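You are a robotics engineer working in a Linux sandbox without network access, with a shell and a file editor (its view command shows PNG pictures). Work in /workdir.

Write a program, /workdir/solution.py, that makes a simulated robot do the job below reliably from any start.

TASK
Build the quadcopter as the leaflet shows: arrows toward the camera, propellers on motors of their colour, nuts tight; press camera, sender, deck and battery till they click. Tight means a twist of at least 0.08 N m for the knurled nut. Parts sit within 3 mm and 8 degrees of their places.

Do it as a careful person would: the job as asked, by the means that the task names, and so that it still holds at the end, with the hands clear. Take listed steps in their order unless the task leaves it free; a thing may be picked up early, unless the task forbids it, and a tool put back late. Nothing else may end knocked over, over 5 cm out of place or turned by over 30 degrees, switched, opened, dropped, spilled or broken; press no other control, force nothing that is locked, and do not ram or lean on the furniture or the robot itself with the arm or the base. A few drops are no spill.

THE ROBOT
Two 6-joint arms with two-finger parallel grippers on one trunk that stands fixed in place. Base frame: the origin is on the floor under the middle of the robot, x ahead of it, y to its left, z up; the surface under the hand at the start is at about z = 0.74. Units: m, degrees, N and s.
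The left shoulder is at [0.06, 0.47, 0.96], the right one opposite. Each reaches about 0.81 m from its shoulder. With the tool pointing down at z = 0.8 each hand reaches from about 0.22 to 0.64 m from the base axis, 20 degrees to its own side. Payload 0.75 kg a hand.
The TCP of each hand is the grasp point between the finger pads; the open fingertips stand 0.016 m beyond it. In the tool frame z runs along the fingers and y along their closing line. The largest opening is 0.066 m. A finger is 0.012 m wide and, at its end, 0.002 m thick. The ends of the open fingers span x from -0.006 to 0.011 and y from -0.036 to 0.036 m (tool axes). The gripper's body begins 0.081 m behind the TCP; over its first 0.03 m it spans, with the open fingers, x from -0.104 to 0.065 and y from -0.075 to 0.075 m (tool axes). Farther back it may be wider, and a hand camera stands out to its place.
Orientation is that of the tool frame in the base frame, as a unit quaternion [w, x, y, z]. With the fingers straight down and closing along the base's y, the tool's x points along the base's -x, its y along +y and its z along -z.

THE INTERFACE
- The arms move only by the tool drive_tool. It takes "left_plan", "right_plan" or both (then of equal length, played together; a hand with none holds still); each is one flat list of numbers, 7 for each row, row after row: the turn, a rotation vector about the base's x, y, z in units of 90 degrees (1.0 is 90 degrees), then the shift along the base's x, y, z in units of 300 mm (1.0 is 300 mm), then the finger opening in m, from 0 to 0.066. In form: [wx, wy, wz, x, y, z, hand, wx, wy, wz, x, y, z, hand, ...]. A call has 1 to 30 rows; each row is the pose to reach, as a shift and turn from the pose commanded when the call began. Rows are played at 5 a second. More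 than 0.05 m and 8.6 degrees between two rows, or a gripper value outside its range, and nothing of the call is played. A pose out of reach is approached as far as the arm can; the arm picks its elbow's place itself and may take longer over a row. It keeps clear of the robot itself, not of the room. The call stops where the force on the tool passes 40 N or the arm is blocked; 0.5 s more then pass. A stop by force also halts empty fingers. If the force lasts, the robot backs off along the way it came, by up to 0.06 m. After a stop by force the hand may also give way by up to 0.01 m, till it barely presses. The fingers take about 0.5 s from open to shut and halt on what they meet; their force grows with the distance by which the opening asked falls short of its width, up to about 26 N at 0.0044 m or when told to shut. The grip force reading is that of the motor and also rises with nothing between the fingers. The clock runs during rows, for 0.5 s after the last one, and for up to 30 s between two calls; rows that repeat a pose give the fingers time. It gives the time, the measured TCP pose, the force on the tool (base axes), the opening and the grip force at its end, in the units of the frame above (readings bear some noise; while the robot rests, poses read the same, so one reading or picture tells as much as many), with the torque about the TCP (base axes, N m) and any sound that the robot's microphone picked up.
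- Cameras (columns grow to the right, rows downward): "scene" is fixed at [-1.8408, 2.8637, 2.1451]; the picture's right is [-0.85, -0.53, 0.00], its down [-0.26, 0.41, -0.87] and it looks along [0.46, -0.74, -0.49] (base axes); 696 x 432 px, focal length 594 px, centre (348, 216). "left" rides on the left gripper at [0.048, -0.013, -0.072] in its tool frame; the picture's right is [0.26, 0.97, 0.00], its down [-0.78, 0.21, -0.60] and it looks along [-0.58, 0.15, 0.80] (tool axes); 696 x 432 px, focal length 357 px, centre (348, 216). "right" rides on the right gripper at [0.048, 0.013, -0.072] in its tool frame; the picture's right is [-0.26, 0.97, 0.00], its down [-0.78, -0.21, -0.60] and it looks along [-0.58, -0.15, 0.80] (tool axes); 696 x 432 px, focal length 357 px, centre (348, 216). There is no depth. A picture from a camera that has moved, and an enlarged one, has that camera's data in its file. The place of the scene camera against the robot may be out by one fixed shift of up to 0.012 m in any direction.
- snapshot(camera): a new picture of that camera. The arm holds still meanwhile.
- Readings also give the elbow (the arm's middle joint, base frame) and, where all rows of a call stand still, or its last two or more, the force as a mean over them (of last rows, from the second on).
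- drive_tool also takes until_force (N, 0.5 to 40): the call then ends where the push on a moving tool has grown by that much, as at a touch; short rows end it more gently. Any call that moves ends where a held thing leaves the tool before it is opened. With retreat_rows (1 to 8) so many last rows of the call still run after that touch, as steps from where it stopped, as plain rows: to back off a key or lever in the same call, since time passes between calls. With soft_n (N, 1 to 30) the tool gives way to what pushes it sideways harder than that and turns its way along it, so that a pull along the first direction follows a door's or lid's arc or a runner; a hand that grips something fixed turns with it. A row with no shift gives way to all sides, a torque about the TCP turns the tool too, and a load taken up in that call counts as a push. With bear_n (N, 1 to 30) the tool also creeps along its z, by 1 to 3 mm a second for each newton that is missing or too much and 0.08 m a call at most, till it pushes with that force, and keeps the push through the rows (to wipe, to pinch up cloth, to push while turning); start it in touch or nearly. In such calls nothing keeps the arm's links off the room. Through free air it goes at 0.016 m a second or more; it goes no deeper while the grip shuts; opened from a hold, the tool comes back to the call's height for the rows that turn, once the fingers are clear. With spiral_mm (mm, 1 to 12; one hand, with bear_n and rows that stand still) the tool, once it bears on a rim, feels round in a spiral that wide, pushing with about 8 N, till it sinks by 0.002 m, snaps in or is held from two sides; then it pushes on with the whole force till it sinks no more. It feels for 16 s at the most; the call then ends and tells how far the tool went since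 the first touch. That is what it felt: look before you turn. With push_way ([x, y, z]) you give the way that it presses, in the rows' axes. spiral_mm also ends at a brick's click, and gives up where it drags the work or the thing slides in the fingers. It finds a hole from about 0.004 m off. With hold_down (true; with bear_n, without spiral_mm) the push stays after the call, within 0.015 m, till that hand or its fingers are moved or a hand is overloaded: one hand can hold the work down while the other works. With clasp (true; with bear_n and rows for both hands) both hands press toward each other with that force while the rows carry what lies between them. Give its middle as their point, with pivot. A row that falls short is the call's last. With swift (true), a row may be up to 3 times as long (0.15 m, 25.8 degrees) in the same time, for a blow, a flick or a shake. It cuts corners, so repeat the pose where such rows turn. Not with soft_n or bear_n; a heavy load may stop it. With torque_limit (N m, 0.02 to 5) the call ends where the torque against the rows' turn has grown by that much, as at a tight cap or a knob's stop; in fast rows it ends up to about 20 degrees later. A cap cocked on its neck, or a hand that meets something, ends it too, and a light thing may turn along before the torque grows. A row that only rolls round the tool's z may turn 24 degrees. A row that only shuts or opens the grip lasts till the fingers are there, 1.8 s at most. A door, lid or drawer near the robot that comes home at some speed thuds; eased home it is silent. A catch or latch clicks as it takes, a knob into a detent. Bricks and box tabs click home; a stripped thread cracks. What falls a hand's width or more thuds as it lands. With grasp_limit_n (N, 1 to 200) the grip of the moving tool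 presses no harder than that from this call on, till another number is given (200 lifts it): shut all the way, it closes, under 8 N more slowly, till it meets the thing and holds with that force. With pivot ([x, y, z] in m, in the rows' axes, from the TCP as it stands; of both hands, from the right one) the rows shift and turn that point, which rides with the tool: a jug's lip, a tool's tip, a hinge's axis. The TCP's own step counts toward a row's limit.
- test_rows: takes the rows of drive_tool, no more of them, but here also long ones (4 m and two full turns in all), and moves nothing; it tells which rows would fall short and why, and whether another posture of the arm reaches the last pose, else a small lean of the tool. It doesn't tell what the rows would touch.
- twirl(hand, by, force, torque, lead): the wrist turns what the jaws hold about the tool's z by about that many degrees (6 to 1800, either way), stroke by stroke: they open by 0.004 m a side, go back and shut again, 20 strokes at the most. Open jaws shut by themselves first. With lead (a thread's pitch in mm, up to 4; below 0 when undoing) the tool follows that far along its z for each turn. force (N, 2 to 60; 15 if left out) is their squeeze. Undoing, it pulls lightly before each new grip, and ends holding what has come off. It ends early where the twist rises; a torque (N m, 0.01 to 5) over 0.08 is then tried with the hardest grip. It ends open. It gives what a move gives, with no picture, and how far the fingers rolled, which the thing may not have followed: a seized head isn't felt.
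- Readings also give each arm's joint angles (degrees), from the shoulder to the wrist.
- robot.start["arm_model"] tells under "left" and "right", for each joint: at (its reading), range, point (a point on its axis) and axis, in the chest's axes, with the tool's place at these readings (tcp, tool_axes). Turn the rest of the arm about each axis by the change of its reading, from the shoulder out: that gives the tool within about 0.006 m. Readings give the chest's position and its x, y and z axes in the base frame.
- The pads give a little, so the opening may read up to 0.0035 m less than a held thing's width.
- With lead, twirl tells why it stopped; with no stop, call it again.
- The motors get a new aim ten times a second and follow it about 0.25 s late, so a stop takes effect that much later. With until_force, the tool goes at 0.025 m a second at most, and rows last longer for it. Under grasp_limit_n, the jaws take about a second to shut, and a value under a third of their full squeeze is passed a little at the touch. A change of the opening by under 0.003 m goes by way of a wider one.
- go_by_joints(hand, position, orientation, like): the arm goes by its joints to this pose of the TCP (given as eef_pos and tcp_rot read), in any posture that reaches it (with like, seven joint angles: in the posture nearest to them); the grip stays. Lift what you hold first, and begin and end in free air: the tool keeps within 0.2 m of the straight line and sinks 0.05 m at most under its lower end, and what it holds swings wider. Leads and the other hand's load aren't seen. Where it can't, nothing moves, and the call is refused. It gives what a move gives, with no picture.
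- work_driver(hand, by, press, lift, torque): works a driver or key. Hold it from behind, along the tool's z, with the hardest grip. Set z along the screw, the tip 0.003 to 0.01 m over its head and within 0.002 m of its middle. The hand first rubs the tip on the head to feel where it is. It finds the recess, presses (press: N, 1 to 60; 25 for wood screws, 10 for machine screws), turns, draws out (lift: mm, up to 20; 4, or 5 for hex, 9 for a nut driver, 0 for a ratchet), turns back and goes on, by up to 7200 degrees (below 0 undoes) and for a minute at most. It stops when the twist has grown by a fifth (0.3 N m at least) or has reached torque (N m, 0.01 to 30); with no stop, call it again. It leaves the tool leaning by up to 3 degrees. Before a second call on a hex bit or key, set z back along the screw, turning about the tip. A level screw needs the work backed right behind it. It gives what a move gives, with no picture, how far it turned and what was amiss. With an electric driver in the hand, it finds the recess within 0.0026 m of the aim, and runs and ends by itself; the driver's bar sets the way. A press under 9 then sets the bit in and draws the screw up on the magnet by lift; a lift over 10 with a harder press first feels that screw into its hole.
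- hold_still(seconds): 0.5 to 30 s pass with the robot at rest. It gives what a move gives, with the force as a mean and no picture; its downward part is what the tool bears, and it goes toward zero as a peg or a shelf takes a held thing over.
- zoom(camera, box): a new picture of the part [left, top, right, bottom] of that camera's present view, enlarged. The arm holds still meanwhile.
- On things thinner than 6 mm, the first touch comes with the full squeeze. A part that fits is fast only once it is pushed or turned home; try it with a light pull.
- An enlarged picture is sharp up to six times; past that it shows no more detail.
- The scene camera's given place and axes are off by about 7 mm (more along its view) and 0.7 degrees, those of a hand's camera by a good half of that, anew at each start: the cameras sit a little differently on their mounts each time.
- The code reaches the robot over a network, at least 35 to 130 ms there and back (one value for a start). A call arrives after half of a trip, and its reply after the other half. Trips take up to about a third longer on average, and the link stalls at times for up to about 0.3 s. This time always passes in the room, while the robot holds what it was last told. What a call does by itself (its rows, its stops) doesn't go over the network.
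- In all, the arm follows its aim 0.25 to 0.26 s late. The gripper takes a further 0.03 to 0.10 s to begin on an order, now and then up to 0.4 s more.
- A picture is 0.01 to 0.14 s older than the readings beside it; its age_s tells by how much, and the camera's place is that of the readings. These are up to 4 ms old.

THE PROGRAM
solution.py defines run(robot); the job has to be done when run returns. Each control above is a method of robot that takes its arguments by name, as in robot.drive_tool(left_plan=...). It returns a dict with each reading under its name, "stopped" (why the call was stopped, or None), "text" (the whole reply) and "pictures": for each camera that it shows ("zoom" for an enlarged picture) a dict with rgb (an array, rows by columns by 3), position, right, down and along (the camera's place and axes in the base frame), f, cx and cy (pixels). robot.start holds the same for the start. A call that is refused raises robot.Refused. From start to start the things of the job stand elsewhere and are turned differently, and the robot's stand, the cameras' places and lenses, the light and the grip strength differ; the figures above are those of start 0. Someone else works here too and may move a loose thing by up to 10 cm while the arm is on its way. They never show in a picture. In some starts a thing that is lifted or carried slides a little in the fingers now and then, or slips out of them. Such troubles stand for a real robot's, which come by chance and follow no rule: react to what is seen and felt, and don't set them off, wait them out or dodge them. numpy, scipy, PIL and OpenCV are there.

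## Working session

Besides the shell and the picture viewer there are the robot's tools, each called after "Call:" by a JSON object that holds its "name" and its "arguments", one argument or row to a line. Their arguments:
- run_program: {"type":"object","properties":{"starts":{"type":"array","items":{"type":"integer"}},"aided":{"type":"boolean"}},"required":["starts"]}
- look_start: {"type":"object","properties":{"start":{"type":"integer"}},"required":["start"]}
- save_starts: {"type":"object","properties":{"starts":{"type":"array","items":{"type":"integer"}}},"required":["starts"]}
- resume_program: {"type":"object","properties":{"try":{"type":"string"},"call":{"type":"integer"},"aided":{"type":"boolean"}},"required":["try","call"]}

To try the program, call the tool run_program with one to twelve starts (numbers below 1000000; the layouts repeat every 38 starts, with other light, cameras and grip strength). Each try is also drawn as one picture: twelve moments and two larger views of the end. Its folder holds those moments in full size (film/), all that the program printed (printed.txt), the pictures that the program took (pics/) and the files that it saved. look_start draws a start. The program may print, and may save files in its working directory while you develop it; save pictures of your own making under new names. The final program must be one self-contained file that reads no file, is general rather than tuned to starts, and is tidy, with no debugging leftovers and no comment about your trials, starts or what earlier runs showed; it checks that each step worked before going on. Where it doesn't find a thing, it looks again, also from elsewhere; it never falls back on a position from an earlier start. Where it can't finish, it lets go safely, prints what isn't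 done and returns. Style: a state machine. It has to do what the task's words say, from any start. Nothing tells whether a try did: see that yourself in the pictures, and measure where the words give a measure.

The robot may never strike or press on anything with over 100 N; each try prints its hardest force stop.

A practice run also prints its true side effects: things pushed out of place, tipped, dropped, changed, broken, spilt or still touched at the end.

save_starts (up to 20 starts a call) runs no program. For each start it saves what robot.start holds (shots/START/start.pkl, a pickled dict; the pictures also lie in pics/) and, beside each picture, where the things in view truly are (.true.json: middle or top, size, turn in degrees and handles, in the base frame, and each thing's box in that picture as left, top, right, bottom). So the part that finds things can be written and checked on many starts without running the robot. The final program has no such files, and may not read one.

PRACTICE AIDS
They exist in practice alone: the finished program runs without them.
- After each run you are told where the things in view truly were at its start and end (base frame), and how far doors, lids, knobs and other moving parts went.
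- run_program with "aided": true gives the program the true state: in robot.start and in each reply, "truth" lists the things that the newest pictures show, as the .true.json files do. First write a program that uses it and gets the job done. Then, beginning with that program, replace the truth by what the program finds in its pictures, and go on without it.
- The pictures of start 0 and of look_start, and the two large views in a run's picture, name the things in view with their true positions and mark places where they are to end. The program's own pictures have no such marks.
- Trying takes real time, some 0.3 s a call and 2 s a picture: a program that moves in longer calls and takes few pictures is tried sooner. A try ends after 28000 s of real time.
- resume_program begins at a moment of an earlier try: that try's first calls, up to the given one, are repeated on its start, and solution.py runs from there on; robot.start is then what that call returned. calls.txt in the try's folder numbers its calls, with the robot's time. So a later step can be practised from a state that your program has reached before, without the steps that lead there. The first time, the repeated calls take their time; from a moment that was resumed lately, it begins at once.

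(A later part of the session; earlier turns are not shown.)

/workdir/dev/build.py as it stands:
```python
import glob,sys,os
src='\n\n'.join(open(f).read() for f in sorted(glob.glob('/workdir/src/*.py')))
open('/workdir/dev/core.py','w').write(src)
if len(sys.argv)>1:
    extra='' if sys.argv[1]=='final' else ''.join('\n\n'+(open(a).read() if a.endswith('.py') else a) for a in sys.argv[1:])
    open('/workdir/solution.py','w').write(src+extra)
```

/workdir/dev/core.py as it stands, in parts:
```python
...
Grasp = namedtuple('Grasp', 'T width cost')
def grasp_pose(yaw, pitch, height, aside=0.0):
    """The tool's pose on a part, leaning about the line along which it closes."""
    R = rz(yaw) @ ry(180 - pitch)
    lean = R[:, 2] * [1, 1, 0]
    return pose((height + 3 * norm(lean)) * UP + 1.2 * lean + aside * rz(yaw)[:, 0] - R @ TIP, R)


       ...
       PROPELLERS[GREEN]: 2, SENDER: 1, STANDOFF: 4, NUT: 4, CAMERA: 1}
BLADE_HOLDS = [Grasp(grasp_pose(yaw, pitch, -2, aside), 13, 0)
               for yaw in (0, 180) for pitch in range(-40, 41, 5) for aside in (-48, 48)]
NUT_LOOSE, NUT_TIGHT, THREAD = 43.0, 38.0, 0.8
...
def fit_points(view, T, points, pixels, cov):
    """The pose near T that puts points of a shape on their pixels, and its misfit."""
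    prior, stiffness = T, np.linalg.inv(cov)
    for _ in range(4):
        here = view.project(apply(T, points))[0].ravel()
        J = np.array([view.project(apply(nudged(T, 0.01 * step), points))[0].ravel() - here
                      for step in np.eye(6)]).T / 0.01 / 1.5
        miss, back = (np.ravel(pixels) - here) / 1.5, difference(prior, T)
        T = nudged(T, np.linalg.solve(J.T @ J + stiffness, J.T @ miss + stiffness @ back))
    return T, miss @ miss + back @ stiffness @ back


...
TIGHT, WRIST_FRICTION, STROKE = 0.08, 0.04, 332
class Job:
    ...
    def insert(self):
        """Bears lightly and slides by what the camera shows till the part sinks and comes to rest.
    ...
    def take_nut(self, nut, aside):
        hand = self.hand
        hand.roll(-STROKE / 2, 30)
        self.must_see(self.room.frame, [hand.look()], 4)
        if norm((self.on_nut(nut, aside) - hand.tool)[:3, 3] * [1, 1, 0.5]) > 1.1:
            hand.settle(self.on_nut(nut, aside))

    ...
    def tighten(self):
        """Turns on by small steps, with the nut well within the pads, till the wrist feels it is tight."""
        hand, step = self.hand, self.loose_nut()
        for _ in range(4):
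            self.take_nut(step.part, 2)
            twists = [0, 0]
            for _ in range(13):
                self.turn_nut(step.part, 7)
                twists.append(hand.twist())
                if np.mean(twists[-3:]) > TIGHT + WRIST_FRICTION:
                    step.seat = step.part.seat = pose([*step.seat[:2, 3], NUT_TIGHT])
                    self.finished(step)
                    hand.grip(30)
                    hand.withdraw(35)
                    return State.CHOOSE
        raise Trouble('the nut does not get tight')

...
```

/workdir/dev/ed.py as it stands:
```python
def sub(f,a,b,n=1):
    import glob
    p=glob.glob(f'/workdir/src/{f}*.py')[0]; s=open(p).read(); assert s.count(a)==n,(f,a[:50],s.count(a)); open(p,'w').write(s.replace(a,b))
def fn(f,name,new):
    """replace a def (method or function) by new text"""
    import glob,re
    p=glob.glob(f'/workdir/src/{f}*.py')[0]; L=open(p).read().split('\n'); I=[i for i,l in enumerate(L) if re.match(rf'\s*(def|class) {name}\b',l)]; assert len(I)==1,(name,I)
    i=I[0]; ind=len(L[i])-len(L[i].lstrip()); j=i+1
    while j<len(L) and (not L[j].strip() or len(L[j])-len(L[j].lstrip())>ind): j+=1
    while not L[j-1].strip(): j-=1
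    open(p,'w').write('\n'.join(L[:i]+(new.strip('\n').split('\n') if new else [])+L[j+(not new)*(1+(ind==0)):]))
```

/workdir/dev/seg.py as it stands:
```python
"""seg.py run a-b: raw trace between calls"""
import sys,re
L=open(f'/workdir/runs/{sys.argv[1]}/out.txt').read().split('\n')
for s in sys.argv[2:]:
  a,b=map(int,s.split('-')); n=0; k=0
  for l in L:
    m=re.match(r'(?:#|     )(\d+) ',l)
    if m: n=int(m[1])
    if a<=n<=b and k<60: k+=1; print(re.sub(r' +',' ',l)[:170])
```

Call:
{"name": "run_program", "arguments": {
  "starts": [40,45,46,52],
  "aided": true
}}

```text
start 40: the program ran to its end; ended at 1248 s after 951 calls; force stops 0; side effects: none; picture: runs/024_start40/film.png
truly, at the start (base frame, m): quadcopter frame middle [0.478, -0.093, 0.763], turned -90.0 degrees; red power board middle [0.353, 0.14, 0.754], turned -3.0 degrees; orange stack spacer middle [0.423, 0.137, 0.753], turned -93.0 degrees; blue flight board middle [0.493, 0.133, 0.754], turned -93.0 degrees; purple standoff middle [0.382, 0.087, 0.758], turned 64.0 degrees; purple standoff middle [0.394, 0.322, 0.758], turned 30.0 degrees; purple standoff middle [0.322, 0.26, 0.758], turned 135.0 degrees; blue propeller middle [0.355, -0.463, 0.756], turned -84.0 degrees; green propeller middle [0.487, -0.464, 0.756], turned -95.0 degrees; blue propeller middle [0.553, -0.464, 0.756], turned -86.0 degrees; green propeller middle [0.421, -0.463, 0.756], turned -97.0 degrees; white flight camera middle [0.301, 0.027, 0.75], turned 65.0 degrees; top deck middle [0.51, 0.278, 0.757], turned -93.0 degrees; yellow flight battery middle [0.566, 0.151, 0.759], turned -179.0 degrees; knurled nut middle [0.326, -0.11, 0.746], turned -140.0 degrees; knurled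 nut middle [0.627, -0.407, 0.746], turned 86.0 degrees
truly, at the end (base frame, m): quadcopter frame middle [0.405, -0.173, 0.763], turned -43.0 degrees; red power board middle [0.353, 0.14, 0.754], turned -3.0 degrees; orange stack spacer middle [0.423, 0.137, 0.753], turned -93.0 degrees; blue flight board middle [0.493, 0.133, 0.754], turned -93.0 degrees; blue propeller middle [0.521, -0.17, 0.774], turned -43.0 degrees; green propeller middle [0.408, -0.288, 0.774], turned 151.0 degrees; blue propeller middle [0.289, -0.176, 0.774], turned 137.0 degrees; green propeller middle [0.402, -0.057, 0.774], turned 134.0 degrees; top deck middle [0.51, 0.278, 0.757], turned -93.0 degrees; yellow flight battery middle [0.566, 0.151, 0.759], turned -179.0 degrees; knurled nut middle [0.521, -0.169, 0.784], turned -161.0 degrees; knurled nut middle [0.408, -0.289, 0.784], turned 135.0 degrees; knurled nut middle [0.289, -0.176, 0.784], turned -22.0 degrees; knurled nut middle [0.402, -0.057, 0.784], turned -109.0 degrees; grey propeller tray middle [0.45, -0.439, 0.749], turned -90.0 degrees; grey electronics tray middle [0.451, 0.205, 0.747], turned -93.0 degrees
left 1 1794s cpu 140

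start 45: the program ran to its end; ended at 1021 s after 838 calls; force stops 0; side effects: none; picture: runs/024_start45/film.png
truly, at the start (base frame, m): quadcopter frame middle [0.443, -0.063, 0.763], turned 80.0 degrees; orange stack spacer middle [0.38, 0.165, 0.753], turned -90.0 degrees; blue flight board middle [0.45, 0.165, 0.754], turned -90.0 degrees; purple standoff middle [0.432, 0.378, 0.754], turned -80.0 degrees; purple standoff middle [0.498, 0.097, 0.754], turned -133.0 degrees; purple standoff middle [0.6, 0.242, 0.754], turned 47.0 degrees; purple standoff middle [0.408, 0.378, 0.754], turned 82.0 degrees; blue propeller middle [0.329, -0.399, 0.756], turned -81.0 degrees; green propeller middle [0.46, -0.392, 0.756], turned -92.0 degrees; green propeller middle [0.395, -0.395, 0.756], turned -94.0 degrees; white flight camera middle [0.375, 0.436, 0.75], turned 172.0 degrees; top deck middle [0.46, 0.31, 0.757], turned -90.0 degrees; yellow flight battery middle [0.511, 0.229, 0.759], turned 83.0 degrees; knurled nut middle [0.433, -0.229, 0.746], turned -165.0 degrees; grey electronics tray middle [0.405, 0.235, 0.747], turned -90.0 degrees; grey propeller tray middle [0.426, -0.369, 0.749], turned -87.0 degrees
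truly, at the end (base frame, m): quadcopter frame middle [0.366, -0.102, 0.763], turned 37.0 degrees; red power board middle [0.31, 0.165, 0.754], turned 0.0 degrees; orange stack spacer middle [0.38, 0.165, 0.753], turned -90.0 degrees; blue flight board middle [0.45, 0.165, 0.754], turned -90.0 degrees; blue propeller middle [0.35, -0.216, 0.774], turned -143.0 degrees; green propeller middle [0.252, -0.085, 0.774], turned -143.0 degrees; blue propeller middle [0.383, 0.013, 0.774], turned -144.0 degrees; green propeller middle [0.481, -0.118, 0.774], turned -143.0 degrees; white flight camera middle [0.375, 0.436, 0.75], turned 172.0 degrees; silver video sender middle [0.306, 0.042, 0.762], turned -83.0 degrees; top deck middle [0.46, 0.31, 0.757], turned -90.0 degrees; yellow flight battery middle [0.511, 0.229, 0.759], turned 83.0 degrees; knurled nut middle [0.382, 0.013, 0.784], turned 168.0 degrees; knurled nut middle [0.35, -0.217, 0.784], turned 158.0 degrees; knurled nut middle [0.251, -0.086, 0.784], turned -92.0 degrees; knurled nut middle [0.481, -0.118, 0.784], turned 21.0 degrees
left 0 1625s cpu 118

start 46: the program ran to its end; ended at 1005 s after 799 calls; force stops 0; side effects: none; picture: runs/024_start46/film.png
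truly, at the start (base frame, m): quadcopter frame middle [0.516, -0.129, 0.763], turned 99.0 degrees; red power board middle [0.372, 0.116, 0.754], turned 1.0 degrees; orange stack spacer middle [0.442, 0.118, 0.753], turned -89.0 degrees; blue flight board middle [0.512, 0.12, 0.754], turned -89.0 degrees; purple standoff middle [0.361, 0.297, 0.758], turned 30.0 degrees; purple standoff middle [0.435, 0.293, 0.758], turned -22.0 degrees; blue propeller middle [0.383, -0.426, 0.756], turned -82.0 degrees; green propeller middle [0.515, -0.422, 0.756], turned -93.0 degrees; blue propeller middle [0.581, -0.42, 0.756], turned -84.0 degrees; green propeller middle [0.449, -0.424, 0.756], turned -95.0 degrees; silver video sender middle [0.309, -0.169, 0.762], turned 50.0 degrees; top deck middle [0.519, 0.265, 0.757], turned -89.0 degrees; yellow flight battery middle [0.564, 0.191, 0.759], turned 7.0 degrees; knurled nut middle [0.409, 0.01, 0.746], turned -62.0 degrees; knurled nut middle [0.288, -0.252, 0.746], turned -30.0 degrees; knurled nut middle [0.609, -0.301, 0.75], turned 154.0 degrees
truly, at the end (base frame, m): quadcopter frame middle [0.376, -0.154, 0.763], turned 176.0 degrees; red power board middle [0.372, 0.116, 0.754], turned 1.0 degrees; orange stack spacer middle [0.442, 0.118, 0.753], turned -89.0 degrees; blue flight board middle [0.512, 0.12, 0.754], turned -89.0 degrees; blue propeller middle [0.289, -0.231, 0.774], turned -3.0 degrees; green propeller middle [0.299, -0.067, 0.774], turned 175.0 degrees; blue propeller middle [0.463, -0.078, 0.774], turned 176.0 degrees; green propeller middle [0.452, -0.241, 0.774], turned 176.0 degrees; silver video sender middle [0.309, -0.169, 0.762], turned 50.0 degrees; top deck middle [0.519, 0.265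, 0.757], turned -89.0 degrees; yellow flight battery middle [0.564, 0.191, 0.759], turned 7.0 degrees; knurled nut middle [0.452, -0.241, 0.784], turned -84.0 degrees; knurled nut middle [0.463, -0.078, 0.784], turned -21.0 degrees; knurled nut middle [0.299, -0.067, 0.784], turned -140.0 degrees; knurled nut middle [0.289, -0.231, 0.784], turned -22.0 degrees; grey propeller tray middle [0.479, -0.398, 0.749], turned -88.0 degrees
left 0 1555s cpu 101

start 52: the program ran to its end; ended at 1012 s after 813 calls; force stops 0; side effects: none; picture: runs/024_start52/film.png
truly, at the start (base frame, m): quadcopter frame middle [0.471, -0.022, 0.763], turned -139.0 degrees; red power board middle [0.41, 0.215, 0.754], turned 0.0 degrees; orange stack spacer middle [0.48, 0.215, 0.753], turned -90.0 degrees; blue flight board middle [0.55, 0.215, 0.754], turned -90.0 degrees; purple standoff middle [0.313, 0.126, 0.754], turned 75.0 degrees; purple standoff middle [0.335, 0.238, 0.745], turned -49.0 degrees; purple standoff middle [0.327, 0.395, 0.754], turned 130.0 degrees; blue propeller middle [0.398, -0.343, 0.756], turned -82.0 degrees; green propeller middle [0.53, -0.339, 0.756], turned -93.0 degrees; blue propeller middle [0.596, -0.337, 0.756], turned -84.0 degrees; green propeller middle [0.464, -0.341, 0.756], turned -95.0 degrees; white flight camera middle [0.339, 0.315, 0.75], turned -17.0 degrees; silver video sender middle [0.5, 0.281, 0.766], turned 0.0 degrees; top deck middle [0.56, 0.36, 0.757], turned -90.0 degrees; yellow flight battery middle [0.597, 0.285, 0.759], turned 130.0 degrees; knurled nut middle [0.559, -0.242, 0.75], turned 80.0 degrees
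truly, at the end (base frame, m): quadcopter frame middle [0.429, -0.073, 0.763], turned -3.0 degrees; red power board middle [0.41, 0.215, 0.754], turned 0.0 degrees; orange stack spacer middle [0.48, 0.215, 0.753], turned -90.0 degrees; blue flight board middle [0.55, 0.215, 0.754], turned -90.0 degrees; blue propeller middle [0.516, 0.004, 0.774], turned -3.0 degrees; green propeller middle [0.352, 0.014, 0.774], turned 175.0 degrees; blue propeller middle [0.342, -0.149, 0.774], turned 0.0 degrees; green propeller middle [0.506, -0.159, 0.774], turned -3.0 degrees; silver video sender middle [0.5, 0.281, 0.766], turned 0.0 degrees; top deck middle [0.56, 0.36, 0.757], turned -90.0 degrees; yellow flight battery middle [0.597, 0.285, 0.759], turned 130.0 degrees; knurled nut middle [0.506, -0.159, 0.784], turned -29.0 degrees; knurled nut middle [0.516, 0.004, 0.784], turned -73.0 degrees; knurled nut middle [0.342, -0.149, 0.784], turned 150.0 degrees; grey propeller tray middle [0.493, -0.316, 0.749], turned -88.0 degrees; grey electronics tray middle [0.505, 0.285, 0.747], turned -90.0 degrees
left 0 1542s cpu 83
```

```bash
cd /workdir/dev; python sm.py 024 | cut -c1-220 | head -30; for s in 40 45 46 52; do echo == $s; grep -E 'NOTE' ../runs/024_start$s/out.txt | cut -c9-200; done | head -70
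```

```text
== 024_start40 951 calls 1789s moves 20
 #69 frame r spot t0/0 g13/13    CARRY: frame slipped out of fingers#85 | search#87
 #313 green propeller r seat t1/0 g13/13 n14 [ 0.7 -2.5 0.2 -0.1 0.4 0.5]  
 #863 check    STRAIGHTEN: frame is not #874 | search#877 | STRAIGHTEN: frame is not #885 | search#888 | STRAIGHTEN: frame is not #896 | search#899 | STRAIGHTEN: frame is not #907 | search#910 | STRAIGHTEN: frame is not 
 #951 finish    Not done: green propeller#951
== 024_start45 838 calls 1621s moves 18
 #96 blue propeller r seat t0/0 g13/13 n17 [ 0.4 -1.4 -0.2 0.3 0.2 0.2]  
 #219 blue propeller r seat t0/0 g13/13 n14 [-0.1 0. 0.1 0.1 0.3 0.5]  
 #262 green propeller r seat t0/0 g13/13 n14 [ 0.4 -1.1 -0.1 -0. -0.1 0.3]  
 #838 finish    The quadcopter is built.#838
== 024_start46 799 calls 1550s moves 19
 #106 blue propeller r seat t0/0 g13/13 n15 [ 1.5 -0.9 0.2 -0. 0.1 -0.4]  
 #187 green propeller r seat t0/0 g13/13 n15 [ 0.4 0.6 -0. 0.3 0.2 -0.4]  
 #799 finish    The quadcopter is built.#799
== 024_start52 813 calls 1537s moves 20
 #813 finish    The quadcopter is built.#813
== 40
hold 17 19 17 18 19 | 16 20 14 15
undo -0:-7 -1:-12 -2:-13 -4:-14 -5:-11 -6:-13 -8:-11 -9:-12 -12:-20 -16:-16 -21:-9 -25:-4
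twist 4 4 6 -1 6 6 9 15 17 
hold 19 14 13 16 13 | 14 11 8 9
undo -0:-9 -2:-1 -3:-1 -4:-5 -6:0 -7:3 -8:0 -9:-2 -12:-18 -16:-17 -20:-16 -25:-10
twist 0(w15.6) 2(w15.6) 2(w15.6) 3(w15.6) 3(w15.6) 10(w15.6) 12(w15.6) 19(w15.6) 
hold 25 27 26 27 20 | 28 22 21 25
undo -0:-11 -2:-12 -3:-13 -4:-13 -5:-14 -6:-16 -8:-13 -9:-10 -13:-10 -17:-7 -21:-3 -25:-2
twist 0(w16.0) 2(w16.0) 6(w16.0) 10(w16.0) 14(w16.0) 6(w16.0) 1(w15.6) 0 18 25 
twist 2(w16.0) 3(w16.0) -0(w16.0) 3(w16.0) 7(w16.0) 14(w16.0) 15(w16.0) 24(w16.0) 
== 45
hold 16 17 20 18 14 | 18 18 19 19
undo -1:-1 -2:-4 -3:-1 -4:-6 -5:-6 -6:-18 -7:-13 -9:-18 -12:-18 -17:-7 -21:-13 -25:-7
twist 7 2 8 1 8 17 16 
hold 21 20 17 20 20 | 13 20 18 11
undo -0:-7 -1:-11 -3:-8 -4:-10 -5:-8 -6:-6 -8:-6 -9:-6 -13:0 -17:-2 -21:-4 -24:-17
twist 4(w15.8) 6(w15.8) 4(w15.8) 9(w15.8) 14(w15.8) 21(w15.8) 
hold 14 14 10 13 13 | 13 14 12 10
undo -1:-5 -1:-14 -3:-17 -4:-16 -5:-20 -6:-13 -7:-20 -8:-19 -13:-16 -17:-6 -21:-12 -25:-3
twist -4(w15.5) 4 8 1 3 10 15 14 
twist 6 0 2 5 7 9 14 21 
twist 15 23 
== 46
hold 16 19 17 13 15 | 11 16 15 11
undo -0:-11 -2:-7 -3:-6 -4:-5 -6:-2 -7:-3 -9:4 -10:-2 -13:-4 -17:-18 -21:-14 -24:-15
twist 3(w15.6) 7(w15.6) 3(w15.6) 6(w15.6) 13(w15.6) 15(w15.6) 16(w15.6) 
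hold 17 13 15 14 15 | 12 14 17 10
undo -1:-4 -2:-3 -3:-3 -4:4 -6:-2 -7:-6 -8:-9 -9:-13 -13:-12 -17:-7 -21:-11 -25:-9
twist 4 2 2 9 13 17 
hold 14 19 13 15 16 | 16 14 14 12
undo -0:-6 -2:-6 -3:-7 -4:-6 -6:-5 -7:-3 -8:-2 -10:-0 -14:4 -18:-5 -21:-11 -25:-13
twist 0(w15.8) -1(w15.8) 5(w15.8) 9(w15.8) 9(w15.8) 15(w15.8) 14(w15.8) 
twist 5(w15.8) 5(w15.8) 4(w15.8) 12(w15.8) 8(w15.8) 13(w15.8) 16(w15.8) 
twist 19(w15.8) 12(w15.8) 9(w15.6) 
== 52
hold 20 18 14 14 13 | 18 14 15 15
undo -0:-15 -1:-15 -3:-11 -4:-13 -5:-9 -6:-15 -8:-8 -9:-14 -13:-15 -17:-5 -21:-9 -25:-4
twist 2 6 0 3 8 6 14 20 
hold 14 13 12 7 14 | 10 8 9 13
undo -0:-8 -1:-12 -3:-12 -3:-17 -5:-13 -6:-11 -8:-11 -8:-12 -12:-13 -17:-5 -21:-5 -25:-1
twist 2 5 6 5 2 2 12 14 14 
hold 20 19 17 18 19 | 17 15 13 16
undo -0:-3 -2:-4 -3:-3 -4:-1 -5:-3 -7:0 -8:4 -9:-1 -13:-1 -16:-15 -20:-16 -24:-10
twist 5(w15.4) 5(w15.4) 5(w15.4) 8(w15.4) 7(w15.4) 15(w15.4) 20(w15.4) 
twist 10 4 7 10 14 17 
twist 4(w15.4) 6(w15.4) 15(w15.4) 17(w15.4) 
```

```bash
cd /workdir/dev; python seg.py 024_start40 863-890 | cut -c1-140 | grep -v -E ' (nut|green propeller|blue propeller) q' | head -30; for s in 40 45 46 52; do awk '/^#[0-9]+ /{on=($2=="straighten"); if(on) printf "\n%s:",$1} on&&/frame q/{printf " %s/%s",$3,$4} on&&/blades/{$1=""; printf " [%s]",$0}' ../runs/024_start$s/out.txt; done | cut -c1-200 | head -24
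```

```text
#863 choose 1627s
#863 check 1627s
 865 frame q0.54 s320 [-0.3 -0.2 -0.3 -0.7 0.3 0.1]
 blades 0.4 0.6 -2.6 14.8
 867 frame q0.52 s355 [-0.2 -0. 0. -0.9 1.4 -0.3]
 blades 0.4 0.1 -2.9 14.5
 870 frame q0.61 s454 [-0.1 0.1 0.1 0.9 -1.6 0.3]
 blades 0.3 0.2 -2.5 15.0
 873 frame q0.62 s458 [0.1 0.1 0. 0.5 1. 0.4]
 blades 0.3 -0.2 -2.7 15.0
#874 choose 1651s
#874 straighten 1651s
 875 frame q0.51 s5 [-0. -0. 0.8 -1.9 -0.5 0. ]
 875 frame q0.46 s5 [-0. -0. 2.2 -4.6 -0.6 0. ]
STRAIGHTEN: the frame is not where it was
#876 recover 1656s
#877 choose 1657s
#877 search 1657s
 878 frame q0.56 s1187 [-0.2 0.1 0.1 0.2 -1. 0.6]
#885 choose 1670s
#885 straighten 1670s
 886 frame q0.40 s4 [-0. -0. 1.6 -3.7 0.4 0. ]
 886 frame q0.16 s10 [-0. -0. -0.1 2. -6.1 0. ]
STRAIGHTEN: the frame is not where it was
#887 recover 1675s
#888 choose 1675s
#888 search 1675s
 889 frame q0.56 s1248 [-0.1 0.1 0. -0.1 0. 0.9]

#257: q0.66/s274 [ 0.0 0.0 69.9] q0.70/s169 [ 0.0 0.0 69.9] q0.59/s366 [ 0.2 0.0 43.3]
#274: q0.70/s375 [ 0.2 0.0 43.3] q0.72/s371 [ 0.2 0.0 43.3] q0.59/s358 [ 0.1 0.0 -6.9]
#292: q0.46/s185 [ 0.1 0.0 -7.2] q0.49/s114 [ 0.1 0.0 -7.2] q0.48/s198 [ 0.3 0.0 -2.0]
#874: q0.51/s5 q0.46/s5
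#885: q0.40/s4 q0.16/s10
#896: q0.40/s4 q0.04/s2
#907: q0.42/s5 q0.40/s6
#918: q0.41/s5 q0.41/s5
#929: q0.43/s6 q0.43/s6
#145: q0.73/s309 [ -40.0] q0.64/s217 [ -39.8] q0.67/s491 [ -11.6]
#161: q0.67/s496 [ -11.6] q0.62/s140 [ -11.7] q0.67/s509 [ -0.8]
#797: q0.73/s412 [ -0.4 -11.4 0.2 0.4] q0.69/s318 [ -0.4 -11.3 0.2 0.4] q0.68/s452 [ -0.4 -1.0 0.2 0.4]
#762: q0.69/s342 [ 9.6 0.0 -0.4 -1.4] q0.63/s256 [ 9.7 0.0 -0.3 -1.4] q0.70/s466 [ 1.5 0.0 -0.4 -1.4]
#175: q0.60/s385 [ -0.1 24.9] q0.67/s152 [ -0.1 24.9] q0.61/s373 [ -0.1 1.8]
#774: q0.62/s348 [ 0.8 3.0 -0.4 -16.4] q0.61/s184 [ 0.8 3.0 -0.4 -16.5] q0.61/s271 [ 0.7 3.0 -0.4 -2.2]
```

```bash
cd /workdir/dev; cat > /tmp/e4.py <<'EOF'
import sys; sys.path.insert(0,'/workdir/dev')
from ed import *
sub('c_','''BLADE_HOLDS = [Grasp(grasp_pose(yaw, pitch, -2, aside), 13, 0)
               for yaw in (0, 180) for pitch in range(-40, 41, 5) for aside in (-48, 48)]''','''BLADE_HOLDS = [Grasp(grasp_pose(yaw, pitch, -2, -48), 13, 0) for yaw in (0, 180) for pitch in range(-40, 41, 5)]''')
sub('k_','''        for _ in range(4):
            self.take_nut(step.part, 2)
            twists = [0, 0]''','''        for spare in (0.04, 0.03, 0.015, 0):
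            self.take_nut(step.part, 2)
            twists = [0]''')
sub('k_','np.mean(twists[-3:]) > TIGHT + WRIST_FRICTION:','np.mean(twists[-2:]) > TIGHT + WRIST_FRICTION + spare:')
EOF
python /tmp/e4.py
python build.py dbg.py; cp -r ../src ../old/src_025
```

```text
(no output)
```

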